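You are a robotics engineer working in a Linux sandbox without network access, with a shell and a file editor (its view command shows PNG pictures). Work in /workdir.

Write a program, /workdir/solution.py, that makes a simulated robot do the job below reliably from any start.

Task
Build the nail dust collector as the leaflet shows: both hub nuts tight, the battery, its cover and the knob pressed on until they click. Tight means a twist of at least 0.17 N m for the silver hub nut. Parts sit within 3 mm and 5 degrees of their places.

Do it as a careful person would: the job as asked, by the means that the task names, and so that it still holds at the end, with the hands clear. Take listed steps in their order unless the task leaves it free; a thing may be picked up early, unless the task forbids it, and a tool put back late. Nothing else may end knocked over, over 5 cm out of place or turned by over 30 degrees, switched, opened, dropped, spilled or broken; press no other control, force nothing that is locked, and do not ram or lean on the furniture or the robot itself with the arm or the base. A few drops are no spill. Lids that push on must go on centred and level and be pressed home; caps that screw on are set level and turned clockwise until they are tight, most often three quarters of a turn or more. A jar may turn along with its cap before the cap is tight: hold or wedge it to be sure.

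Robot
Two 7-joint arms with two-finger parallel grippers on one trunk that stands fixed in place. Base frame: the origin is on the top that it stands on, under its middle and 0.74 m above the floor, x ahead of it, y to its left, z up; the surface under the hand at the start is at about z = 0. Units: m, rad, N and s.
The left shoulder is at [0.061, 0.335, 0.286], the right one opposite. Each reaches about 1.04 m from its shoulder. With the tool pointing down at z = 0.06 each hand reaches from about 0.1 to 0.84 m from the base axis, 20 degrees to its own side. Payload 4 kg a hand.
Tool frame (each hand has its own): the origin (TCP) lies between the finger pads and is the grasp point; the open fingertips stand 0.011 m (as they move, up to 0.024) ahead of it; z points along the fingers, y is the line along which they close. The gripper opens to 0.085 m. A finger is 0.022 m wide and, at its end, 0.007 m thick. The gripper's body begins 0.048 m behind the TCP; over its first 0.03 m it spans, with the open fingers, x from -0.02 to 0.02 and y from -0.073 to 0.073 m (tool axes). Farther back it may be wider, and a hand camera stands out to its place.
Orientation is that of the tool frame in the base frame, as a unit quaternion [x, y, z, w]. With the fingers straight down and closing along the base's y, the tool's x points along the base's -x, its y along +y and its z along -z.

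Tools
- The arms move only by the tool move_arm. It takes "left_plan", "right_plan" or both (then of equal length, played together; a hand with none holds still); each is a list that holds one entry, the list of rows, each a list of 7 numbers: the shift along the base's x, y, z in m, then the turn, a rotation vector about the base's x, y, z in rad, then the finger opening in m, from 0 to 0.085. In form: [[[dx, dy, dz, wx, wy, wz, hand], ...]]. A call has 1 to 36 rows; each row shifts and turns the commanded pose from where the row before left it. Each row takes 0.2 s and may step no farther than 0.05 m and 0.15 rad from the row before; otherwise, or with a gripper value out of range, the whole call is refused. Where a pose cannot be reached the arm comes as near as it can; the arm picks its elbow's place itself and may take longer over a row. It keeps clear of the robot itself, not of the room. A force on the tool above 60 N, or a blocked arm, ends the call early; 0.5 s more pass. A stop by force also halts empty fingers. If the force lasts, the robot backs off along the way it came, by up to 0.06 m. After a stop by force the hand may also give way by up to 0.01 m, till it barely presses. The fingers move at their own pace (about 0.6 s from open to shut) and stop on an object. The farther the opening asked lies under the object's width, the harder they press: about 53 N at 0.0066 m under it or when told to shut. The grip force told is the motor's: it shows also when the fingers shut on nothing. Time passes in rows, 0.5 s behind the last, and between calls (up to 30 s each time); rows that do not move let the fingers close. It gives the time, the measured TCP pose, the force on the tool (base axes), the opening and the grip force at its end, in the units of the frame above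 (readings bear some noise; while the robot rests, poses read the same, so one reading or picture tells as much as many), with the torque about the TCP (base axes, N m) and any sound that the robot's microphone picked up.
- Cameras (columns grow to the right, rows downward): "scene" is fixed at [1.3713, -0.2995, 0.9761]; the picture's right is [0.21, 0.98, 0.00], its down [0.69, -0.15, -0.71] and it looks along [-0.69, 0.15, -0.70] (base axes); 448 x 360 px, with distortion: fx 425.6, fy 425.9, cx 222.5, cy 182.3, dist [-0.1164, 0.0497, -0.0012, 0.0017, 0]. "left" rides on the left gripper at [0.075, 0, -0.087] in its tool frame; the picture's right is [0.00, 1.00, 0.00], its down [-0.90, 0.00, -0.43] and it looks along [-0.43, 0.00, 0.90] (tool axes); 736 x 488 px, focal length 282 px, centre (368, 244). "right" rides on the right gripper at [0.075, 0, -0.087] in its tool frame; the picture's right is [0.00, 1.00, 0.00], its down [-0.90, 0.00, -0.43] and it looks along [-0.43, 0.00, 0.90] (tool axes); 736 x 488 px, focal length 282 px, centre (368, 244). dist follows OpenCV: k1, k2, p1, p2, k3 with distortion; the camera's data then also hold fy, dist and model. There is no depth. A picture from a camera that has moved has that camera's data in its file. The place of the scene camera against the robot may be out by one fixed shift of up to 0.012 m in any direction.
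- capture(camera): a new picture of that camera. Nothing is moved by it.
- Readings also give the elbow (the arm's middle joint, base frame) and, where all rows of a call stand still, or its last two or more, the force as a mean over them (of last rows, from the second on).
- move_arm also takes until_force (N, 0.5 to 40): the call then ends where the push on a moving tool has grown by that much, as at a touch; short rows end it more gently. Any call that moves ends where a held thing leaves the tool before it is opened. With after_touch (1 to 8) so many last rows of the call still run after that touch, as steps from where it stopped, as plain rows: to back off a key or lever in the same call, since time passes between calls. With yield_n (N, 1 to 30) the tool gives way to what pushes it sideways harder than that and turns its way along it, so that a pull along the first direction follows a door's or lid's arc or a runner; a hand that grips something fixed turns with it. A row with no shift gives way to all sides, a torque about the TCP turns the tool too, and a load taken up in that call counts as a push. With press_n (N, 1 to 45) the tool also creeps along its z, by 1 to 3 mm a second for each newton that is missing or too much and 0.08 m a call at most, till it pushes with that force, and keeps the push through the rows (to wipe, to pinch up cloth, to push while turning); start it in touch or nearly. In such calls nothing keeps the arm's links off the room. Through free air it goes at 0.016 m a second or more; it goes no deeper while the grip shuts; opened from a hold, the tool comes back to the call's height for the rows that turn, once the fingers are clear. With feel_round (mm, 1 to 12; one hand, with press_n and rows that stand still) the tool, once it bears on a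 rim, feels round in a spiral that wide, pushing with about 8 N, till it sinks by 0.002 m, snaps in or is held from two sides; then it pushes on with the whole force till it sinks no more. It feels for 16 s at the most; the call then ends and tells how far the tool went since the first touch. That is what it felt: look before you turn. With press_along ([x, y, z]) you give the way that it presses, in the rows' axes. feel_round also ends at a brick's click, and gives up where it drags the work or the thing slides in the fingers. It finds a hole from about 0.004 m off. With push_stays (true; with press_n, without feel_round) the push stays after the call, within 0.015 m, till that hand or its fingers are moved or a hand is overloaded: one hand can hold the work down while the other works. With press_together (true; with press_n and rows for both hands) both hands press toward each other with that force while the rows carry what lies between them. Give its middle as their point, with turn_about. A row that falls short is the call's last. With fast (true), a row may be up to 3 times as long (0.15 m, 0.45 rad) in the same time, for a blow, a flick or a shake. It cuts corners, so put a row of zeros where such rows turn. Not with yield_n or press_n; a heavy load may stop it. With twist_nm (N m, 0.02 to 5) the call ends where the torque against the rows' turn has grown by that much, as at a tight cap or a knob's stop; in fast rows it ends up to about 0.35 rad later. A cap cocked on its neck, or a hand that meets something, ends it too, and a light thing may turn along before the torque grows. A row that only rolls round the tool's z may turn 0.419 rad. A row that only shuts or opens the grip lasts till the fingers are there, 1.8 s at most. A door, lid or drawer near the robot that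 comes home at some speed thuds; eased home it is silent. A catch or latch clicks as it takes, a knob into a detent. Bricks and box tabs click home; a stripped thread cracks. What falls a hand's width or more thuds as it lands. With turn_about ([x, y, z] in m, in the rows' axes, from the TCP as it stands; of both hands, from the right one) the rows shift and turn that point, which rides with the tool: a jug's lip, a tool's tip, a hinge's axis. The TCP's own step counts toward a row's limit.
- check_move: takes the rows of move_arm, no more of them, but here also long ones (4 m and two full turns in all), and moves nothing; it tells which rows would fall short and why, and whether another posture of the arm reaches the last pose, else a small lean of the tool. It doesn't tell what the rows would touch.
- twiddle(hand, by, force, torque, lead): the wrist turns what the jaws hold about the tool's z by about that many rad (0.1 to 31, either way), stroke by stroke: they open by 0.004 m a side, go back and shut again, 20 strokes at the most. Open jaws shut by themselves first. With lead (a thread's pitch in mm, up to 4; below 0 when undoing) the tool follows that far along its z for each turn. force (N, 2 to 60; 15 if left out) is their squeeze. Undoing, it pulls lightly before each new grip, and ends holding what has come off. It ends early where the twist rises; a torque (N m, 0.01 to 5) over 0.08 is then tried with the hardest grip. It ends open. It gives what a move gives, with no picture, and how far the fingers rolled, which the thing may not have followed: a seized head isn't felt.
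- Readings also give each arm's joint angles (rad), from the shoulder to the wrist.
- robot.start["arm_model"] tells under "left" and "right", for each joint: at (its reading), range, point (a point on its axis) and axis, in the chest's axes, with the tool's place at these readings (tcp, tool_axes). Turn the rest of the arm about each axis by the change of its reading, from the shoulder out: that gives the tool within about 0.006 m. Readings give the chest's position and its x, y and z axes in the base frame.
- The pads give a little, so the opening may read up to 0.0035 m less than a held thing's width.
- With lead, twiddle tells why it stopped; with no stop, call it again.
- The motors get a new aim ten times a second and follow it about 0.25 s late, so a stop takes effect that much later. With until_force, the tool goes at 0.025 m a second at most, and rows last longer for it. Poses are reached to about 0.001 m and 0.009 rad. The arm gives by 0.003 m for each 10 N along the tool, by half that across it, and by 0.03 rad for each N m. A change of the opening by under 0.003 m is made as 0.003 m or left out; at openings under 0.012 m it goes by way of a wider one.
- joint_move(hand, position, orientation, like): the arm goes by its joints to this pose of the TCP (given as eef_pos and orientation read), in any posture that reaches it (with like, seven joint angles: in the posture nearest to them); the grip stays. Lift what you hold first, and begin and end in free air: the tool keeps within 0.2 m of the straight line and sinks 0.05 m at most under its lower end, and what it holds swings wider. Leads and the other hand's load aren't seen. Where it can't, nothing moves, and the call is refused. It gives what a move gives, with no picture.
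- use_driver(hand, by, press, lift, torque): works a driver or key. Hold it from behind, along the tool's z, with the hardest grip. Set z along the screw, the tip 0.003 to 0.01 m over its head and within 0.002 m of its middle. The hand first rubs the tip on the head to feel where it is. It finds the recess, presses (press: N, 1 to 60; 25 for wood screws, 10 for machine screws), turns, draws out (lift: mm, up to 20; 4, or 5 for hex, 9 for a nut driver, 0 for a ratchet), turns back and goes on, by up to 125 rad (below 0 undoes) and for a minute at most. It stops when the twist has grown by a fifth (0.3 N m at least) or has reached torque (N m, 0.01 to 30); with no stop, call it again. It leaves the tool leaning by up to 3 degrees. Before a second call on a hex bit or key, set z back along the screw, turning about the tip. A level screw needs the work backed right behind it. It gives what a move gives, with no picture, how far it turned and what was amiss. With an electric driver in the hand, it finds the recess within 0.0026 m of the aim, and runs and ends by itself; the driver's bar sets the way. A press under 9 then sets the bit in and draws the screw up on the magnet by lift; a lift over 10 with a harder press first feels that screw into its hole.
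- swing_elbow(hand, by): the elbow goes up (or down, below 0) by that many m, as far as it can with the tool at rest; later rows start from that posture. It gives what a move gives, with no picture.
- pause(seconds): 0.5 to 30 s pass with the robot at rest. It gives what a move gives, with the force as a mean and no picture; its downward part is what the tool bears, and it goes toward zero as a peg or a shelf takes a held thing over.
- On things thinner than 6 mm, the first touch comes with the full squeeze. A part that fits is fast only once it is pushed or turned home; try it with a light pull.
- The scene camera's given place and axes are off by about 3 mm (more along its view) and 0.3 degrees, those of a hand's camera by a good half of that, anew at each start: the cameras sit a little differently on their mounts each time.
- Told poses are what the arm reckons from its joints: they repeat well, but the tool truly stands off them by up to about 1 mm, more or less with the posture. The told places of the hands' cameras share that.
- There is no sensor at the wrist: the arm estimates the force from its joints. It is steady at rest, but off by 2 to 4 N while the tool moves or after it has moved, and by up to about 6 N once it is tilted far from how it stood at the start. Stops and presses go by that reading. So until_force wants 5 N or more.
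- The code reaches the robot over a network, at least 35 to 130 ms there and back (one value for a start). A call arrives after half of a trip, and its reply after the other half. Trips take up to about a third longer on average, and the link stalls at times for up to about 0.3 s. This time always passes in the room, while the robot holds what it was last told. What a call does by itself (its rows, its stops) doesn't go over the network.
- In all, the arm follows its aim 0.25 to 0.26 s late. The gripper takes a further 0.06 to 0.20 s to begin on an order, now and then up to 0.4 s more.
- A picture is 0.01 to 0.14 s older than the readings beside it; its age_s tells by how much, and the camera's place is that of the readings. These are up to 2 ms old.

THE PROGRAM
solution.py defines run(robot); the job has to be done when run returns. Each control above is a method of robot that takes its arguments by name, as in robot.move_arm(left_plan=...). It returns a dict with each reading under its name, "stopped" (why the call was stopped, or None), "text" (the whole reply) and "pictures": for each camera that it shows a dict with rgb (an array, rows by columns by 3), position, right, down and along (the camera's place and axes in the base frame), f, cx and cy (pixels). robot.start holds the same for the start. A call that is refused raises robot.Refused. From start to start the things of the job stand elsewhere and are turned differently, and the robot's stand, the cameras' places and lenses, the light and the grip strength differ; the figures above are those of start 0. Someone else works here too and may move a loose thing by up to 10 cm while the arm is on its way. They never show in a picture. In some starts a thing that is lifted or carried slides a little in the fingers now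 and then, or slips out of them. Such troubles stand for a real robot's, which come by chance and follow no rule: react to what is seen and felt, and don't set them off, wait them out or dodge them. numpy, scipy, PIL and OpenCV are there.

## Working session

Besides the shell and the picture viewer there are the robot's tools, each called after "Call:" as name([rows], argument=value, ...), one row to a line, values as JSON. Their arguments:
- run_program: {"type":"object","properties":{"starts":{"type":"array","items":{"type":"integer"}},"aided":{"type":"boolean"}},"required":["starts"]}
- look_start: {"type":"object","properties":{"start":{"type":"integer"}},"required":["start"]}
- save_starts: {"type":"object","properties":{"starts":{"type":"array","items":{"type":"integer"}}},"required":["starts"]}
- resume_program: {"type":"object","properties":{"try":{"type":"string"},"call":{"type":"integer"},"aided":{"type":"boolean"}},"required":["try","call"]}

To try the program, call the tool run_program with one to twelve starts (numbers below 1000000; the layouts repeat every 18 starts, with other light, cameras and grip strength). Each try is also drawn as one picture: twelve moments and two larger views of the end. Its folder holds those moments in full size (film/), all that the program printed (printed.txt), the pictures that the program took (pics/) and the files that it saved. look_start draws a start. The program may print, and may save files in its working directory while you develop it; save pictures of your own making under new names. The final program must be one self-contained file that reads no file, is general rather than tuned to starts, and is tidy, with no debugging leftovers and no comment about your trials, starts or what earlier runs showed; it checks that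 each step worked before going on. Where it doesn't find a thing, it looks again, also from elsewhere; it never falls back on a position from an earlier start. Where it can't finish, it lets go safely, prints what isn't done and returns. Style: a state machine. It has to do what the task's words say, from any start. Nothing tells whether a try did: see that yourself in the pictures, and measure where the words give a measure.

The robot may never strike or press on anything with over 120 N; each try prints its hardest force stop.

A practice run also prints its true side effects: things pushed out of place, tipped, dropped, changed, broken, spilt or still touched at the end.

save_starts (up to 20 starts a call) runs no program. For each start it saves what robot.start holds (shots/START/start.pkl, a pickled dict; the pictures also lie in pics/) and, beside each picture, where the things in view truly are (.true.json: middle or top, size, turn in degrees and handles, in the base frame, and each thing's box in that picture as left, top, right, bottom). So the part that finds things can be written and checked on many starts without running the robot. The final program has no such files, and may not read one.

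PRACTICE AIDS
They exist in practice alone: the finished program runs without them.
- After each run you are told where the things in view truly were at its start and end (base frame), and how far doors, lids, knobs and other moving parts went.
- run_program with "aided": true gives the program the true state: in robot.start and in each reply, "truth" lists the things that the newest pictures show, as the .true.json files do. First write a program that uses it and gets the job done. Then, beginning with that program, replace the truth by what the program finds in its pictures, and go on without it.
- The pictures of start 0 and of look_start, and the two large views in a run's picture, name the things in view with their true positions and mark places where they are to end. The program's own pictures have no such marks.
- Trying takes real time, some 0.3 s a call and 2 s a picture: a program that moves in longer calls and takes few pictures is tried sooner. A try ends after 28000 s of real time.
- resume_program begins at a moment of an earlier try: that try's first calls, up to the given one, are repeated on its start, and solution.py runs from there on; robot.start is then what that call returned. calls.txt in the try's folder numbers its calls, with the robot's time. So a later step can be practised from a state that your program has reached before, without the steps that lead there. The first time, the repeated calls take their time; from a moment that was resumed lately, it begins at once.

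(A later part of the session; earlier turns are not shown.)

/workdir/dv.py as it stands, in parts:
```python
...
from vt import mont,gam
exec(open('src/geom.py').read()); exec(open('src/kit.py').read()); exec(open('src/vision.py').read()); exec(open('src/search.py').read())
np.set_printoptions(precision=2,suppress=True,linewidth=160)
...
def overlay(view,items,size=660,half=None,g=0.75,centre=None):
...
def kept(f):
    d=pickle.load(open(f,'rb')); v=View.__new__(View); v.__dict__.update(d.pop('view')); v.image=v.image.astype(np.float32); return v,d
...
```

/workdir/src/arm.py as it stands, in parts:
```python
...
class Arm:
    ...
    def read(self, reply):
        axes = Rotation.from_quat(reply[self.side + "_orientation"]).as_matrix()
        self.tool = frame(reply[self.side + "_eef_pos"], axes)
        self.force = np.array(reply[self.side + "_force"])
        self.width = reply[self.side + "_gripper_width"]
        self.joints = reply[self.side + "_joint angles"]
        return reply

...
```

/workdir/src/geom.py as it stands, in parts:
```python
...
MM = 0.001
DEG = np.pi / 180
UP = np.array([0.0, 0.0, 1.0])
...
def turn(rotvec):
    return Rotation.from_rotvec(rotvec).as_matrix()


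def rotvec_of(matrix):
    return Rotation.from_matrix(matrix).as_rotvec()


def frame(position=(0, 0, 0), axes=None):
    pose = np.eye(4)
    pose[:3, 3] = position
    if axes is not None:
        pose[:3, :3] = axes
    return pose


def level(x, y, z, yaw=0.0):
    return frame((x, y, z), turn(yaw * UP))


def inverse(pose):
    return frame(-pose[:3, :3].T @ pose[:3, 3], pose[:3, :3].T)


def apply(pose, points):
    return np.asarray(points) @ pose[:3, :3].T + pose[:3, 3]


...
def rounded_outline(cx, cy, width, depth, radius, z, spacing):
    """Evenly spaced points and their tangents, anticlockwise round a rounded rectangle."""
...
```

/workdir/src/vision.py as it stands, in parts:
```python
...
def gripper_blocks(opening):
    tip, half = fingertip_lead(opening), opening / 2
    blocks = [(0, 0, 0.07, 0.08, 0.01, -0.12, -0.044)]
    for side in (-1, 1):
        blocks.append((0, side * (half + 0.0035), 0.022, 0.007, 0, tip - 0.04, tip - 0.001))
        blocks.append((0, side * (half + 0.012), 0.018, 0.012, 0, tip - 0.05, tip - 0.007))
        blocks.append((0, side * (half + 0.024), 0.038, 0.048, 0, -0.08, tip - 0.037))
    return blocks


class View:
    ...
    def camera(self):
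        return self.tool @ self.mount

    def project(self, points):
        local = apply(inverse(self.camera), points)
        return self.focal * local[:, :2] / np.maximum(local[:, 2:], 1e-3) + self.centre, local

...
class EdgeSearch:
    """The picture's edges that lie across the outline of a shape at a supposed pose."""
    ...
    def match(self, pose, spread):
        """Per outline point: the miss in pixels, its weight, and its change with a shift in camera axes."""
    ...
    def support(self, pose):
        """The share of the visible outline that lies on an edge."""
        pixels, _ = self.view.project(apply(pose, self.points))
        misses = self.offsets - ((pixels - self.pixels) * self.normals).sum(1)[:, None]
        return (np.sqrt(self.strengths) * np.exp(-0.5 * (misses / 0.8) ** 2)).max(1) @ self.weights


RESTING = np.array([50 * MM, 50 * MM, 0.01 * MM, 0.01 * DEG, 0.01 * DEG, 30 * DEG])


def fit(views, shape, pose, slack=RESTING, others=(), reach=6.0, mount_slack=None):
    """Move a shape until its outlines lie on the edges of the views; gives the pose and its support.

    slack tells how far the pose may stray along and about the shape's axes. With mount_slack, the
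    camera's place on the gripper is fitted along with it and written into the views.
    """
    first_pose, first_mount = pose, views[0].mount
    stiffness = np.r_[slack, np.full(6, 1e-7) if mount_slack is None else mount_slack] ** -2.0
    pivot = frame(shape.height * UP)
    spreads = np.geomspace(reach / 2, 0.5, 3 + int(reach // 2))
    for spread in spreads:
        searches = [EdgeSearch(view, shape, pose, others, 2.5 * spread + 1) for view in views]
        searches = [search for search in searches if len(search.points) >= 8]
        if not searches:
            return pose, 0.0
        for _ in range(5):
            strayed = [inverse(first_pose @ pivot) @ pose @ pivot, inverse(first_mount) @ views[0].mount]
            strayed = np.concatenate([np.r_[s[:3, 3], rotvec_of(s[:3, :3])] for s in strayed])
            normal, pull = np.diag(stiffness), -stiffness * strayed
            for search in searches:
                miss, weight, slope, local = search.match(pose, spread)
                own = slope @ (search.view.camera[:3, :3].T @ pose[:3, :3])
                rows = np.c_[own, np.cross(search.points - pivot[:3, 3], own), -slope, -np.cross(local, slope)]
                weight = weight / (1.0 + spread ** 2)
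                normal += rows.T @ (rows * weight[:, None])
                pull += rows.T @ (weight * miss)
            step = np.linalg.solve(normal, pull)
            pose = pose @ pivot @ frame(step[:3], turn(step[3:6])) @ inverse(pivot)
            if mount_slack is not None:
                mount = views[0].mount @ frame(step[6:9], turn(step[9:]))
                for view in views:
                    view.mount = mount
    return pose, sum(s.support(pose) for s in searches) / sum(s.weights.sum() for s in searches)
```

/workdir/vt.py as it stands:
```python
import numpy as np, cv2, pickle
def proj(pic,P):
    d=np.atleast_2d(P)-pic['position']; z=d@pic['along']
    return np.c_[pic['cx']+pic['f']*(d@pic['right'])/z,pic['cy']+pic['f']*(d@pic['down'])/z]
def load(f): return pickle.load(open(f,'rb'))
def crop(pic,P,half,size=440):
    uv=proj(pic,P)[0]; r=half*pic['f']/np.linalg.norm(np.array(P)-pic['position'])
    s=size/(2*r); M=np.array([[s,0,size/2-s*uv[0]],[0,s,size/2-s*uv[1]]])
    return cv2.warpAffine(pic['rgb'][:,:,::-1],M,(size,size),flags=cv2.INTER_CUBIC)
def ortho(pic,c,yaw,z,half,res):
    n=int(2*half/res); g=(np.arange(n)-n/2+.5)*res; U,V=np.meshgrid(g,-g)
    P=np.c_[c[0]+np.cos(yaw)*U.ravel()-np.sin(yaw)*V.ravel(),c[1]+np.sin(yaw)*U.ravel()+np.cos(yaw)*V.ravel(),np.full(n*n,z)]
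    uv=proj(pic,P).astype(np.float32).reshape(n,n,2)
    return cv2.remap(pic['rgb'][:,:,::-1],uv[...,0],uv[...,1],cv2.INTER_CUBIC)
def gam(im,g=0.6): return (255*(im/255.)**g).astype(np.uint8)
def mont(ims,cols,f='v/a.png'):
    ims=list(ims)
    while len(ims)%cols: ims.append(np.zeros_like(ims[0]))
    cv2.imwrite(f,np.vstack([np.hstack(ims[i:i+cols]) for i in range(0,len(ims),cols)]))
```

Call:
resume_program(try="008_start0", call=220, aided=true)

```text
start 0: the program ran to its end; ended at 895 s after 193 calls; force stops 0; side effects: none; picture: runs/011_start0/film.png
truly, at the start (base frame, m): dust collector base middle [0.495, -0.11, 0.029], turned 137.0 degrees; fan motor middle [0.483, 0.145, 0.037], turned 143.0 degrees; fan impeller middle [0.425, 0.062, 0.018], turned 137.0 degrees; pleated dust filter middle [0.342, -0.025, 0.021], turned 137.0 degrees; fan motor middle [0.424, 0.2, 0.037], turned 128.0 degrees; fan impeller middle [0.348, 0.134, 0.018], turned 157.0 degrees; pleated dust filter middle [0.264, 0.049, 0.021], turned 137.0 degrees; fan shroud middle [0.624, -0.301, 0.046], turned 137.0 degrees; steel grille middle [0.771, -0.142, 0.018], turned 137.0 degrees; wrist rest middle [0.699, -0.218, 0.048], turned 137.0 degrees; silver hub nut middle [0.64, -0.059, 0.014], turned 137.0 degrees; silver hub nut middle [0.57, -0.002, 0.014], turned 119.0 degrees; orange battery pack middle [0.667, -0.009, 0.02], turned 137.0 degrees; battery cover middle [0.584, 0.07, 0.015], turned 137.0 degrees; speed knob middle [0.52, 0.06, 0.016], turned -57.0 degrees; dust collector board middle [0.538, -0.065, 0.004], turned 137.0 degrees
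truly, at the end (base frame, m): dust collector base middle [0.497, -0.11, 0.029], turned 137.0 degrees; fan impeller middle [0.525, -0.144, 0.056], turned 105.0 degrees; pleated dust filter middle [0.343, -0.025, 0.021], turned 137.0 degrees; fan impeller middle [0.461, -0.082, 0.056], turned 134.0 degrees; pleated dust filter middle [0.264, 0.05, 0.021], turned 137.0 degrees; fan shroud middle [0.624, -0.3, 0.046], turned 137.0 degrees; steel grille middle [0.771, -0.142, 0.018], turned 137.0 degrees; wrist rest middle [0.699, -0.218, 0.048], turned 137.0 degrees; silver hub nut middle [0.525, -0.144, 0.072], turned -136.0 degrees; silver hub nut middle [0.461, -0.083, 0.072], turned 94.0 degrees; battery cover middle [0.575, -0.085, 0.041], turned 136.0 degrees; speed knob middle [0.502, -0.016, 0.042], turned -58.0 degrees; dust collector board middle [0.539, -0.065, 0.004], turned 137.0 degrees; dust collector leaflet middle [0.226, -0.218, 0.133], turned 132.0 degrees
ted [-0.8 -0.3  1.2] 0.0239
base [ 0.1   0.03 -0.    0.02  0.  ] 0.95
held [ -0.22   0.08   0.   -11.34  -0.  ] 0.83
settled [-0.24 -0.34 -0.1 ]
down ["stopped in row 10 (right hand): the force on the tool changed by as much as was asked; the commanded pose now lies on the row's line, as far along as "] z 27.3 [-0.7  1.   3.2] [ 0.16 -0.04]
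   z 27.3 [-0.7  1.1  3.1]
open [-0.7  1.1  2.4]
touch 27.1 [-0.7  0.   4.2] ["stopped in row 5 (right hand): the force on the tool changed by as much as was asked; the commanded pose now lies on the row's line, as far along as t"]
   press 15 810.4 26.8 [-4.1 -1.2 13.9] []
   press 22 812.6 26.6 [-7.4 -4.6 22.9] []
   press 30 814.7 25.6 [-9.6 -5.9 29.8] ['heard: snap']
'snap'
   press 37 816.9 25.6 [-11.6  -7.5  36.8] []
   press 45 819.1 25.5 [-13.5  -7.9  44.8] []
[('y pack', [0.575, -0.085, 0.032], 136.0, 0), (' cover', [0.584, 0.071, 0.015], 137.0, 0), ('d knob', [0.502, -0.016, 0.042], -58.0, 1)]
touch again 25.8 [-0.7  0.2  3.5] ["stopped in row 6 (right hand): the force on the tool changed by as much as was asked; the commanded pose now lies on the row's line, as far along as t"]
== 8 battery cover call 361 cost 2.0 0.07200000000000001
seen [583.74  70.51   8.   136.2    0.  ] [-0.26  0.51 -0.   -0.8   0.  ] 0.92
grip None 0.0716 40.4 [1.2 2.3 2. ] [-0.38 -0.38  0.04  0.04  0.41]
lifted [-1.   0.3  1.7] 0.0716
base [ 0.48  0.66  0.   -0.14  0.  ] 0.95
held [-0.14  0.18  0.   -0.35  0.  ] 0.88
settled [-0.02 -0.28 -0.1 ]
down ["stopped in row 10 (right hand): the force on the tool changed by as much as was asked; the commanded pose now lies on the row's line, as far along as "] z 27.6 [-0.9  1.9  4.5] [ 0.58 -0.48]
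   z 27.6 [-1.   2.   4.1]
open [-1.   1.2  2.7]
touch 26.4 [1.8 0.2 4.5] ["stopped in row 8 (right hand): the force on the tool changed by as much as was asked; the commanded pose now lies on the row's line, as far along as t"]
   press 15 872.8 25.9 [-1.8 -1.5 15.3] []
   press 22 875.0 24.8 [-5.  -2.9 21.5] ['heard: snap']
'snap'
   press 30 877.1 24.7 [-7.8 -4.4 29.7] []
   press 37 879.3 24.6 [-10.9  -5.9  38. ] []
   press 45 881.5 24.6 [-13.3  -7.1  44.6] []
[('y pack', [0.575, -0.085, 0.032], 136.0, 0), (' cover', [0.575, -0.085, 0.041], 136.0, 0), ('d knob', [0.502, -0.016, 0.042], -58.0, 0)]
touch again 25.4 [0.3 2.2 3.4] ["stopped in row 8 (right hand): the force on the tool changed by as much as was asked; the commanded pose now lies on the row's line, as far along as t"]
end call 413 447
```

```bash
cd /workdir; sed 's/the force on the tool changed.*along as/../' runs/011_start0/printed.txt | cut -c1-330 | head -42
```

```text
[('r base', [0.495, -0.11, 0.029], 137.0, 0), ('ub nut', [0.524, -0.144, 0.072], -136.0, 0), ('ub nut', [0.46, -0.083, 0.072], -137.0, 0)]
TW0.17 227 t 617.8 36 p [44.81  5.51 83.8 ] F [0.5 1.4 1.8] tz 0.03 w 0.0373 0.0 ['fingers rolled: 1.693', 'strokes: 3', 'stopped: the twist at the wrist rose to the torque asked for']
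      [('r base', [0.495, -0.11, 0.029], 137.0, 0), (' motor', [0.524, -0.144, 0.049], 136.0, 0), (' motor', [0.46, -0.083, 0.049], 138.0, 0), ('ub nut', [0.524, -0.144, 0.072], -136.0, 0), ('ub nut', [0.46, -0.083, 0.072], 118.0, 0)]
TW0.25 231 t 632.0 58 p [43.88  4.9  83.3 ] F [0.3 0.9 1. ] tz -0.07 w 0.0376 0.0 ['fingers rolled: 0.035', 'strokes: 2', 'stopped: the twist at the wrist rose to the torque asked for']
      [('r base', [0.495, -0.11, 0.029], 137.0, 0), (' motor', [0.524, -0.144, 0.049], 136.0, 0), (' motor', [0.46, -0.084, 0.049], 137.0, 0), ('ub nut', [0.524, -0.144, 0.072], -136.0, 0), ('ub nut', [0.46, -0.084, 0.072], 112.0, 0)]
TW0.32 235 t 645.8 81 p [44.74  5.45 83.5 ] F [0.1 1.6 2. ] tz -0.07 w 0.0373 0.0 ['fingers rolled: 0.052', 'strokes: 2', 'stopped: the twist at the wrist rose to the torque asked for']
      [('r base', [0.495, -0.11, 0.029], 137.0, 0), (' motor', [0.524, -0.144, 0.049], 136.0, 0), (' motor', [0.46, -0.083, 0.049], 137.0, 0), ('ub nut', [0.524, -0.144, 0.072], -136.0, 0), ('ub nut', [0.46, -0.083, 0.072], 103.0, 0)]
TW0.45 239 t 659.2 105 p [43.95  4.97 83.5 ] F [-1.3  2.2  0.4] tz -0.04 w 0.036 0.0 ['fingers rolled: 0.035', 'strokes: 2', 'stopped: the twist at the wrist rose to the torque asked for']
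      [('r base', [0.495, -0.11, 0.029], 137.0, 0), (' motor', [0.524, -0.144, 0.049], 136.0, 0), (' motor', [0.46, -0.083, 0.049], 136.0, 0), ('ub nut', [0.524, -0.144, 0.072], -136.0, 0), ('ub nut', [0.46, -0.083, 0.072], 97.0, 0)]
TW0.7 243 t 669.6 126 p [45.79  4.93 83.5 ] F [0.1 0.5 0.2] tz -0.13 w 0.0367 0.2 ['fingers rolled: 1.501', 'strokes: 2']
      [('r base', [0.495, -0.11, 0.029], 137.0, 0), (' motor', [0.524, -0.144, 0.049], 136.0, 0), (' motor', [0.46, -0.083, 0.049], 135.0, 0), ('ub nut', [0.524, -0.144, 0.072], -136.0, 0), ('ub nut', [0.46, -0.083, 0.072], 94.0, 0)]
TW1.1 247 t 681.5 147 p [43.39  5.12 83.4 ] F [-1.1 -0.4  1.1] tz -0.07 w 0.0367 0.0 ['fingers rolled: 1.501', 'strokes: 2']
      [('r base', [0.495, -0.11, 0.029], 137.0, 0), (' motor', [0.524, -0.144, 0.049], 136.0, 0), (' motor', [0.46, -0.083, 0.049], 135.0, 0), ('ub nut', [0.524, -0.144, 0.072], -136.0, 0), ('ub nut', [0.46, -0.083, 0.072], 94.0, 0)]
base [-0.23 -0.06 -0.   -0.09 -0.  ] 0.72
== 6 battery call 254 cost 2.0 0.064
seen [666.96  -8.51   8.   136.53   0.  ] [-0.04  0.49  0.   -0.47  0.  ] 0.94
grip None 0.0641 51.2 [0.5 1.5 0.8] [ 0.11 -0.05 -0.43  0.02  0.26]
lifted [-0.6  1.8  0.2] 0.0641
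base [ 0.26  0.58 -0.    0.06 -0.  ] 0.89
held [ 0.12  0.27  0.   -0.42  0.  ] 0.86
settled [ 0.23 -0.09  0.3 ]
down ["stopped in row 6 (right hand): .. t"] z 23.0 [ 0.1 -0.1  1.8] [-0.27 -0.29]
   z 23.3 [-0.3 -0.1  1.6]
open [0.1 0.2 1.9]
touch 22.9 [-1.2  0.8  3.7] ["stopped in row 7 (right hand): .. t"]
   press 15 741.9 21.3 [-4.1  0.6 14.8] []
   press 22 744.0 18.0 [-6.5 -1.1 21.2] []
   press 30 746.2 17.2 [-9.4 -2.7 29.3] []
   press 37 748.4 16.4 [-11.2  -3.8  37.3] []
   press 45 750.8 12.2 [-15.2  -5.   45.2] ['heard: snap']
'snap'
[('y pack', [0.574, -0.085, 0.032], 136.0, 0), (' cover', [0.584, 0.07, 0.015], 137.0, 0), ('d knob', [0.52, 0.06, 0.016], -57.0, 0)]
touch again 12.5 [-0.8  0.5  4.9] ["stopped in row 13 (right hand): .. "]
== 7 knob call 309 cost 0.0 0.023
seen [520.26  60.14   8.   -57.     0.  ] [ 0.26  0.14 -0.    0.    0.  ] 0.89
grip None 0.0239 51.7 [-1.5  0.5  1.4] [-0.33 -0.17  0.14 -0.1   0.26]
lifted [-0.8 -0.3  1.2] 0.0239
base [ 0.1   0.03 -0.    0.02  0.  ] 0.95
held [ -0.22   0.08   0.   -11.34  -0.  ] 0.83
settled [-0.24 -0.34 -0.1 ]
down ["stopped in row 10 (right hand): .. "] z 27.3 [-0.7  1.   3.2] [ 0.16 -0.04]
   z 27.3 [-0.7  1.1  3.1]
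```

```bash
cd /workdir; python - <<'EOF'
exec(open('dv.py').read())
ims=[]
for f in ('008_start0/over_0','008_start0/over_4','010_start0/over_6','010_start0/over_10','010_start0/over_12','010_start0/pick_9'):
    v,d=kept(f'runs/{f}.pkl')
    im=gam(v.image[:,:,::-1].astype(np.uint8),.6).copy()
    for cx, cy, width, depth, _, bottom, top in gripper_blocks(v.opening):
        corners = [(cx + a * width / 2, cy + b * depth / 2, z) for a in (-1, 1) for b in (-1, 1) for z in (bottom, top)]
        pixels = np.clip(v.project(apply(v.tool, corners))[0], -5000, 5000)
        cv2.polylines(im,[cv2.convexHull(pixels.astype(np.int32))],True,(0,0,255))
    ims.append(im[60:])
mont(ims,2)
EOF
```

```text
(no output)
```

View /workdir/v/a.png

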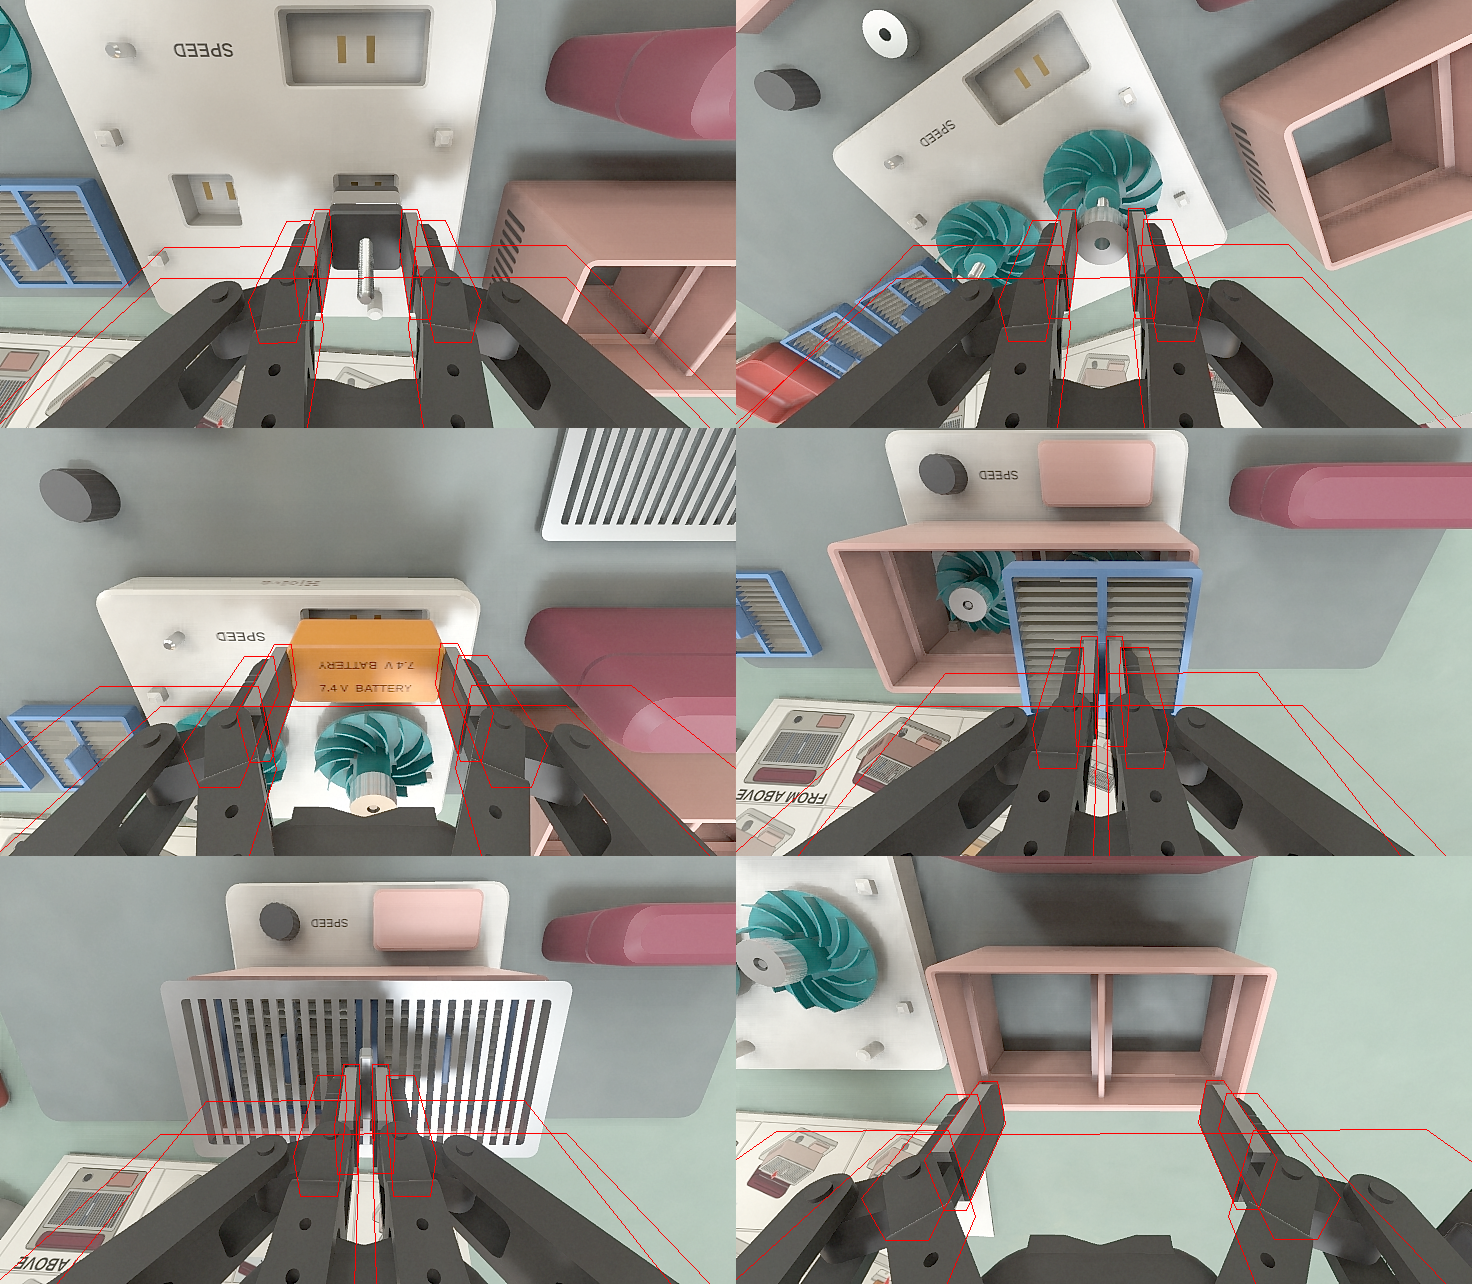

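```bash
cd /workdir; cp -r src src_old1; cat > src/kit.py <<'EOF'

# ---------------------------------------------------------------- the kit

BOARD_TOP = 8 * MM


class Shape:
    """A part's model, given in mm with the origin in the middle of its underside.

    An outline is (x, y, width, depth, corner radius, z, weight), a block is (x, y, width, depth,
    corner radius, bottom, top). Blocks screen the view; with the bulk they are what a finger can hit.
    The face shows the part's colour. A grip is (x, y, fingertip height, heading, width, cost).
    """

    def __init__(self, name, period, outlines, blocks, face, colour, grips=(), bulk=()):
        self.name, self.period, self.colour, self.grips = name, period * DEG, colour, grips
        self.blocks = np.array(blocks, float) * MM
        self.solids = np.array([*blocks, *bulk], float) * MM
        self.height = outlines[0][5] * MM
        self.top = self.blocks[:, 6].max()
        self.radius = np.hypot(*outlines[0][2:4]) / 2 * MM if period else outlines[0][2] / 2 * MM
        spacing = np.clip(self.radius / 25, 1 * MM, 2.5 * MM)
        traced = [rounded_outline(*np.array(outline[:6], float) * MM, spacing) for outline in outlines]
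        self.points = np.vstack([points for points, _ in traced])
        self.tangents = np.vstack([tangents for _, tangents in traced])
        self.weights = np.concatenate([np.full(len(t[0]), float(o[6])) for t, o in zip(traced, outlines)])
        self.face = np.vstack([rounded_outline(*np.array(ring, float) * MM, 2 * spacing)[0] for ring in face])
        self.footprint = traced[0][0] * (1, 1, 0)

    def with_part(self, part, seat, weight):
        """This shape with a part fixed to it, whose outlines count by the weight."""
        whole = copy.copy(self)
        offset = np.r_[seat[:2], 0, 0, 0, seat[2], seat[2]]
        whole.blocks = np.vstack([self.blocks, part.blocks + offset])
        whole.solids = np.vstack([self.solids, part.solids + offset])
        whole.points = np.vstack([self.points, part.points + seat])
        whole.tangents = np.vstack([self.tangents, part.tangents])
        whole.weights = np.r_[self.weights, weight * part.weights]
        return whole


def disc(diameter, *rest):
    return (0, 0, diameter, diameter, diameter / 2) + rest


BASE = Shape(
    "base", 360,
    [(0, 0, 200, 196, 12, 24.5, 1)]
    + [(x, 5, 35.2, 35.2, 3, 26, 0.7) for x in (-44.5, 44.5)] + [(-40, -72, 67.2, 33.2, 3, 26, 0.7)]
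    + [(x, 5, 32.8, 32.8, 2, 24.7, 1) for x in (-44.5, 44.5)] + [(-40, -72, 64.8, 30.8, 2, 24.7, 1)],
    [(0, 0, 200, 196, 12, 0, 22), (60, -72, 6, 6, 3, 26, 37)]
    + [(x, 76, 9.4, 9.4, 4.7, 26, 42) for x in (-50, 50)]
    + [(x, y, 8, 8, 0, 26, 34) for x in (-82.5, 82.5) for y in (-33, 43)],
    [(0, 0, 186, 184, 10, 26), (0, 10, 30, 100, 5, 26)], "white",
    bulk=[(0, 0, 200, 196, 12, 0, 26)])
MOTOR = Shape(
    "motor", 90,
    [(0, 0, 32, 32, 3, 25, 1), disc(4, 57, 1), (0, 0, 32, 32, 3, 1, 0.5)],
    [(0, 0, 32, 32, 3, 1, 25), disc(5.6, 25, 56)],
    [(0, 0, 24, 24, 3, 26), (0, 0, 16, 16, 3, 26)], "black",
    [(0, 0, 17.5, 0, 32, 0)])
IMPELLER = Shape(
    "impeller", 0,
    [disc(72, 2, 0.5), disc(20, 19.7, 1), disc(6.4, 20, 1)],
    [disc(20, 0, 19.5), disc(72, 0, 2)],
    [disc(14, 20), disc(40, 2), disc(60, 2)], "teal",
    [(0, 0, 11, 0, 20, 0)], [disc(72, 0, 9)])
NUT = Shape(
    "hub nut", 0,
    [disc(24.4, 12, 1), disc(6.3, 12, 1.5), disc(24, 0, 0.3)],
    [disc(24, 0, 12)],
    [disc(13, 12), disc(18, 12)], "silver",
    [(0, 0, 2.5, 0, 24, 0)])
BATTERY = Shape(
    "battery", 180,
    [(0, 0, 64, 30, 3, 23, 1), (0, 0, 64, 30, 3, 1, 0.5)],
    [(0, 0, 64, 30, 3, 1, 23)],
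    [(0, 0, 56, 23, 2, 24), (0, 0, 40, 2, 0, 24)], "orange",
    [(0, 0, 12, 0, 30, 0), (0, 0, 12, 90, 64, 1)])
KNOB = Shape(
    "knob", 0,
    [disc(22, 16, 1), disc(23.7, 0, 1)],
    [disc(22, 0, 16), disc(23.7, 0, 3)],
    [disc(4, 16), disc(10, 16), disc(16, 16)], "black",
    [(0, 0, 4, 0, 24, 0)])
COVER = Shape(
    "battery cover", 180,
    [(0, 0, 72, 38, 5, 12.4, 1), (0, 0, 72, 38, 5, 0, 0.7)],
    [(0, 0, 72, 38, 5, 0, 12.4), (0, 0, 69, 35, 4, 12, 14)],
    [(0, 0, 62, 28, 3, 14), (0, 0, 44, 10, 0, 14)], "pink",
    [(0, 0, 3.5, 0, 38, 0), (0, 0, 3.5, 90, 72, 1)])
SHROUD = Shape(
    "shroud", 180,
    [(0, 0, 182, 93, 5, 75, 1), (0, 0, 174, 85, 1, 74, 0.7), (0, 0, 4, 85, 0, 66.7, 0.5),
     (0, 0, 182, 93, 5, 0, 1)],
    [(0, y, 174, 4, 0, 0, 74) for y in (-44.5, 44.5)] + [(x, 0, 4, 85, 0, 0, 74) for x in (-89, 89)]
    + [(0, 0, 4, 85, 0, 0, 66.7)],
    [(0, 0, 178, 89, 3, 75), (0, 0, 174, 85, 0, 62)], "pink",
    [(0, 0, 52, 90, 4, 0), (89, 0, 55, 90, 4, 2)] + [(x, 44.5, 55, 0, 4, 1) for x in (-20, 20)])
FILTER = Shape(
    "filter", 180,
    [(0, 0, 83, 83, 3, 12, 1)] + [(x, 0, 36, 76, 0, 12, 1) for x in (-20, 20)] + [(0, 0, 83, 83, 3, 0, 0.5)],
    [(0, 0, 83, 83, 3, 0, 12), (0, 0, 4, 28, 0, 12, 25)],
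    [(0, 0, 79.5, 79.5, 1, 12), (0, 0, 0.5, 76, 0, 12)], "blue",
    [(0, 0, 14, 90, 4, 0), (0, 0, 14, 0, 28, 2)])
GRILLE = Shape(
    "grille", 180,
    [(0, 0, 182, 93, 6, 8.3, 1)],
    [(0, 0, 182, 93, 6, 6, 8.3), (0, 0, 172, 83, 2, 0, 6), (0, 0, 6, 30, 0, 8, 20)],
    [(0, 0, 174, 85, 3, 8.3)], "silver",
    [(0, 0, 10, 90, 6, 0), (0, 0, 10, 0, 30, 2)])
REST = Shape(
    "wrist rest", 180,
    [(0, 0, 160, 34, 15, 73, 1), (0, 0, 146, 20, 9, 80, 0.7), (0, 0, 158, 33.6, 10, 0, 1)],
    [(0, 0, 160, 34, 15, 20, 73), (0, 0, 158, 33.6, 10, 0, 20), (0, 0, 146, 20, 9, 73, 80)],
    [(0, 0, 150, 25, 10, 78), (0, 0, 130, 8, 3, 80)], "maroon",
    [(0, 0, 68, 0, 34, 0)])


class Step:
    """A step of the leaflet. Places and the heights of the part's underside are in mm on the base.

    The part meets its guides at entry, goes down to stop in the fingers and ends at home. Its
    outlines then help to place later parts, by a weight that is low where it sits loosely.
    """

    def __init__(self, shape, x, y, entry, stop, home, finish=None, push=10, weight=0.5):
        self.shape, self.finish, self.push, self.weight = shape, finish, push, weight
        self.seat = np.array([x, y, home]) * MM
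        self.entry, self.stop = entry * MM, stop * MM

    def at(self, height, spin=0.0):
        return level(*self.seat[:2], height, spin)


FANS = (-44.5, 44.5)
STEPS = (
    [Step(MOTOR, x, 5, 26, 12, 12) for x in FANS]
    + [Step(IMPELLER, x, 5, 69, 38, 38) for x in FANS]
    + [Step(NUT, x, 5, 69, 64, 58, "screw") for x in FANS]
    + [Step(BATTERY, -40, -72, 26, 19, 12, "click", push=22),
       Step(KNOB, 60, -72, 37, 27, 26, "click"),
       Step(COVER, -40, -72, 36, 27, 26, "click"),
       Step(SHROUD, 0, 5, 34, 26, 26, weight=1.0)]
    + [Step(FILTER, x, 5, 101, 74, 74, weight=0.02) for x in FANS]
    + [Step(GRILLE, 0, 5, 101, 95, 95, weight=0.1),
       Step(REST, 0, 76, 42, 37.5, 26, "sink")])
EOF
sed -i '1s/.*/import copy\n\nimport cv2/' src/geom.py
python - <<'EOF'
s=open('src/vision.py').read()
s=s.replace('''    blocks = [(0, 0, 0.07, 0.08, 0.01, -0.12, -0.044)]
''','''    blocks = [(0, 0, 0.07, 0.07, 0.01, -0.12, -0.061)]
''').replace('''        blocks.append((0, side * (half + 0.024), 0.038, 0.048, 0, -0.08, tip - 0.037))
''','''        blocks.append((0, side * (half + 0.022), 0.036, 0.038, 0, -0.08, tip - 0.048))
        blocks.append((0, side * 0.05, 0.03, 0.04, 0, -0.1, tip - 0.064))
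''')
a=s.index('RESTING =')
s=s[:a]+'''RESTING = np.array([50 * MM, 50 * MM, 0.01 * MM, 0.01 * DEG, 0.01 * DEG, 30 * DEG])


def fit(views, shape, pose, slack=RESTING, others=(), reach=6.0, pivot=None, mount_slack=None):
    """Move a shape until its outlines lie on the edges of the views; gives the pose and its support.

    slack tells how far the pose may stray along and about the axes of a pivot fixed to the shape. With
    mount_slack, the camera's place on the gripper is fitted along with it and written into the views.
    """
    pivot = frame(shape.height * UP) if pivot is None else pivot
    first_pose, first_mount, into_pivot = pose, views[0].mount, inverse(pivot)
    stiffness = np.r_[slack, np.full(6, 1e-7) if mount_slack is None else mount_slack] ** -2.0
    for spread in np.geomspace(reach / 2, 0.6, 2 + int(reach // 2)):
        searches = [EdgeSearch(view, shape, pose, others, 2.5 * spread + 1) for view in views]
        searches = [search for search in searches if len(search.points) >= 8]
        if not searches:
            return pose, 0.0
        for _ in range(4):
            strayed = [inverse(first_pose @ pivot) @ pose @ pivot, inverse(first_mount) @ views[0].mount]
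            strayed = np.concatenate([np.r_[s[:3, 3], rotvec_of(s[:3, :3])] for s in strayed])
            normal, pull = np.diag(stiffness), -stiffness * strayed
            for search in searches:
                miss, weight, slope, local = search.match(pose, spread)
                own = slope @ (search.view.camera[:3, :3].T @ (pose @ pivot)[:3, :3])
                rows = np.c_[own, np.cross(apply(into_pivot, search.points), own), -slope, -np.cross(local, slope)]
                weight = weight / (1.0 + spread ** 2)
                normal += rows.T @ (rows * weight[:, None])
                pull += rows.T @ (weight * miss)
            step = np.linalg.solve(normal, pull)
            pose = pose @ pivot @ frame(step[:3], turn(step[3:6])) @ into_pivot
            if mount_slack is not None:
                mount = views[0].mount @ frame(step[6:9], turn(step[9:]))
                for view in views:
                    view.mount = mount
    return pose, sum(s.support(pose) for s in searches) / sum(s.weights.sum() for s in searches)
'''
open('src/vision.py','w').write(s)
EOF
python - <<'EOF'
exec(open('dv.py').read())
import time
# in-hand fits: free in x, z and lean
for R,ks in (('008_start0',range(6)),('010_start0',range(6,14))):
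  for k in ks:
    sh=STEPS[k].shape; out=[]
    for n in ('held','over','down'):
        v,d=kept(f'runs/{R}/{n}_{k}.pkl'); held=d['held']
        if k<6:
            v0,d0=kept(f'runs/{R}/pick_{k}.pkl'); p,_=fit([v0],sh,d0['pose'],reach=8); held=held@inverse(d0['pose'])@p
        piv=inverse(held)@frame((0,0,0.015))
        t=time.time()
        q,s=fit([v],sh,v.tool@held,np.array([3*MM,1*MM,.01*MM,.01*DEG,.01*DEG,1*DEG if sh.period else .01*DEG]),reach=5,pivot=piv)
        dd=inverse(v.tool@held@piv)@q@piv
        q2,s2=fit([v],sh,q,np.array([3*MM,1*MM,3*MM,1*DEG,4*DEG,1*DEG if sh.period else .01*DEG]),reach=5,pivot=piv)
        d2=inverse(v.tool@held@piv)@q2@piv
        print(f'{sh.name:14}',n,dd[:2,3]/MM,round(s,2),'| free',d2[:3,3]/MM,rotvec_of(d2[:3,:3])/DEG,round(s2,2),'bottom',((inverse(v.tool)@q2)[:3,3]-held[:3,3])/MM,round(time.time()-t,2))
EOF
```

```text
motor          held [-0.08  0.73] 0.9 | free [ 0.15  0.76 -0.31] [ 0.04 -0.14  0.01] 0.92 bottom [ 0.08  0.74 -0.32] 0.02
motor          over [-0.05  0.72] 0.86 | free [ 0.06  0.73 -0.15] [ 0.05 -0.16 -0.  ] 0.86 bottom [-0.01  0.71 -0.16] 0.02
motor          down [-0.03  0.7 ] 0.76 | free [-3.54  0.77  3.38] [-0.02  0.64 -0.03] 0.77 bottom [-3.26  0.78  3.4 ] 0.02
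motor          held [0.2  0.34] 0.9 | free [ 0.52  0.32 -0.44] [ 0.04 -0.15 -0.77] 0.91 bottom [ 0.45  0.34 -0.45] 0.02
motor          over [0.22 0.39] 0.85 | free [ 0.46  0.37 -0.31] [ 0.09 -0.2  -0.73] 0.86 bottom [ 0.37  0.36 -0.32] 0.02
motor          down [0.23 0.22] 0.79 | free [ 0.44  0.2  -0.28] [ 0.05 -0.32 -0.78] 0.8 bottom [ 0.29  0.21 -0.3 ] 0.02
impeller       held [0.08 0.65] 0.84 | free [ 0.35  0.67 -0.39] [ 0.01 -0.3   0.  ] 0.84 bottom [ 0.25  0.67 -0.4 ] 0.02
impeller       over [0.12 0.68] 0.83 | free [ 0.45  0.71 -0.52] [ 0.07 -0.2  -0.  ] 0.85 bottom [ 0.38  0.69 -0.53] 0.02
impeller       down [0.09 0.65] 0.79 | free [ 0.19  0.7  -0.12] [ 0.18 -0.29 -0.  ] 0.8 bottom [ 0.08  0.63 -0.13] 0.02
impeller       held [-0.05  0.41] 0.81 | free [ 0.22  0.39 -0.38] [-0.01 -0.28  0.  ] 0.82 bottom [ 0.12  0.39 -0.39] 0.02
impeller       over [-0.03  0.43] 0.88 | free [ 0.14  0.44 -0.28] [ 0.07 -0.2  -0.  ] 0.88 bottom [ 0.07  0.42 -0.29] 0.02
impeller       down [-0.09  0.42] 0.81 | free [-0.04  0.42 -0.04] [-0.03 -0.35 -0.  ] 0.82 bottom [-0.15  0.43 -0.05] 0.02
hub nut        held [-0.02 -0.03] 0.94 | free [ 0.35 -0.03 -0.51] [-0.01  0.64  0.  ] 0.95 bottom [ 0.47 -0.02 -0.5 ] 0.02
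hub nut        over [-0. -0.] 0.89 | free [ 0.11 -0.   -0.18] [0.05 1.02 0.  ] 0.92 bottom [ 0.31 -0.01 -0.15] 0.02
hub nut        down [-0.03 -0.05] 0.88 | free [ 0.35 -0.04 -0.54] [0.19 1.34 0.  ] 0.91 bottom [ 0.61 -0.08 -0.51] 0.02
hub nut        held [0.06 0.22] 0.92 | free [ 0.05  0.22 -0.  ] [-0.09  0.58 -0.  ] 0.93 bottom [0.16 0.24 0.01] 0.02
hub nut        over [0.06 0.26] 0.88 | free [-0.18  0.25  0.3 ] [-0.06  0.76 -0.  ] 0.91 bottom [-0.03  0.26  0.32] 0.02
hub nut        down [0.09 0.24] 0.9 | free [0.04 0.24 0.03] [-0.11  0.92  0.  ] 0.93 bottom [0.23 0.26 0.06] 0.02
battery        held [-0.33 -0.2 ] 0.92 | free [ 0.2  -0.15 -0.74] [0.1  0.14 0.25] 0.96 bottom [ 0.24 -0.18 -0.74] 0.02
battery        over [-0.34 -0.17] 0.86 | free [-0.19 -0.05 -1.11] [0.27 3.77 0.46] 0.93 bottom [ 1.02 -0.13 -1.16] 0.02
battery        down [-0.38 -0.05] 0.92 | free [-0.84  0.1  -0.26] [0.18 3.39 0.31] 0.96 bottom [ 0.25  0.05 -0.3 ] 0.02
knob           held [ 0.33 -0.15] 0.9 | free [ 0.65 -0.15 -0.48] [-0.09  0.2   0.  ] 0.91 bottom [ 0.7  -0.13 -0.48] 0.02
knob           over [ 0.32 -0.16] 0.9 | free [ 0.61 -0.15 -0.43] [-0.09  0.15  0.  ] 0.91 bottom [ 0.64 -0.13 -0.42] 0.02
knob           down [ 0.34 -0.14] 0.91 | free [ 0.58 -0.13 -0.36] [-0.    0.28  0.  ] 0.92 bottom [ 0.64 -0.13 -0.36] 0.02
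battery cover  held [-0.46 -0.23] 0.89 | free [-0.99 -0.22  0.76] [ 0.04 -0.18 -0.15] 0.95 bottom [-1.   -0.23  0.76] 0.02
battery cover  over [-0.45 -0.22] 0.87 | free [-1.03 -0.19  0.81] [-0.04 -0.21 -0.15] 0.94 bottom [-1.05 -0.19  0.81] 0.02
battery cover  down [-0.41 -0.17] 0.8 | free [-0.91 -0.21  0.79] [-0.03  0.12 -0.17] 0.89 bottom [-0.9  -0.21  0.79] 0.02
shroud         held [ 0.29 -0.09] 0.8 | free [ 0.33 -0.07 -0.21] [ 0.02 -0.1   0.18] 0.85 bottom [ 0.22 -0.1  -0.21] 0.04
shroud         over [ 0.28 -0.14] 0.85 | free [ 0.32 -0.08 -0.22] [ 0.06 -0.11  0.19] 0.91 bottom [ 0.21 -0.15 -0.22] 0.04
shroud         down [ 0.3  -0.08] 0.84 | free [ 0.35 -0.07 -0.28] [ 0.01 -0.13  0.17] 0.92 bottom [ 0.21 -0.09 -0.28] 0.04
filter         held [ 0.03 -0.12] 0.88 | free [ 0.2  -0.06 -0.54] [ 0.15 -0.16  0.17] 0.93 bottom [ 0.13 -0.12 -0.54] 0.03
filter         over [ 0.05 -0.13] 0.89 | free [ 0.22 -0.07 -0.55] [ 0.16 -0.11  0.17] 0.94 bottom [ 0.18 -0.13 -0.55] 0.03
filter         down [ 0.91 -0.08] 0.7 | free [ 1.07 -0.05 -0.56] [ 0.08 -0.29  0.17] 0.74 bottom [ 0.95 -0.08 -0.56] 0.03
filter         held [ 0.17 -0.21] 0.84 | free [ 0.37 -0.29 -0.59] [-0.21 -0.5   0.83] 0.9 bottom [ 0.17 -0.2  -0.59] 0.03
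filter         over [ 0.13 -0.16] 0.87 | free [ 0.31 -0.28 -0.54] [-0.34 -0.27  0.83] 0.93 bottom [ 0.2  -0.14 -0.54] 0.03
filter         down [ 0.9  -0.08] 0.67 | free [ 1.11  0.18 -0.52] [0.71 0.03 0.41] 0.73 bottom [ 1.12 -0.1  -0.52] 0.03
grille         held [ 0.65 -0.19] 0.97 | free [ 0.67 -0.22  0.03] [-0.02 -0.16  0.38] 0.98 bottom [ 0.61 -0.22  0.02] 0.02
grille         over [ 0.81 -1.97] 0.69 | free [ 0.28 -1.21  2.41] [-0.75 -0.39  0.24] 0.91 bottom [ 0.14 -0.95  2.4 ] 0.02
grille         down [ 0.89 -1.9 ] 0.72 | free [ 0.33 -1.19  2.32] [-0.72 -0.07  0.34] 0.95 bottom [ 0.3  -0.94  2.31] 0.02
wrist rest     held [-0.1  -0.03] 0.59 | free [-0.35  0.01  0.98] [-0.56 -0.72  0.03] 0.63 bottom [-1.3   0.75  0.98] 0.03
wrist rest     over [-0.13 -0.06] 0.54 | free [-0.16  0.    1.03] [-0.33 -0.1   0.05] 0.57 bottom [-0.29  0.44  1.03] 0.03
wrist rest     down [-0.14 -0.03] 0.57 | free [-0.17  0.03  1.29] [-0.55 -0.17  0.08] 0.63 bottom [-0.38  0.75  1.29] 0.03
```

```bash
cd /workdir; python - <<'EOF'
exec(open('dv.py').read())
ims=[]
v,d=kept('runs/010_start0/pick_13.pkl'); ims.append(overlay(v,[(REST,d['pose'])],700,half=200))
for n in ('held_13','over_13'):
    v,d=kept(f'runs/010_start0/{n}.pkl'); ims.append(overlay(v,[(REST,v.tool@d['held'])],700,half=200))
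v,d=kept('runs/010_start0/after_12.pkl'); 
v0,d0=kept('runs/010_start0/pick_13.pkl'); ims.append(overlay(v,[(REST,d0['pose'])],700))
mont(ims,2)
EOF
```

```text
(no output)
```

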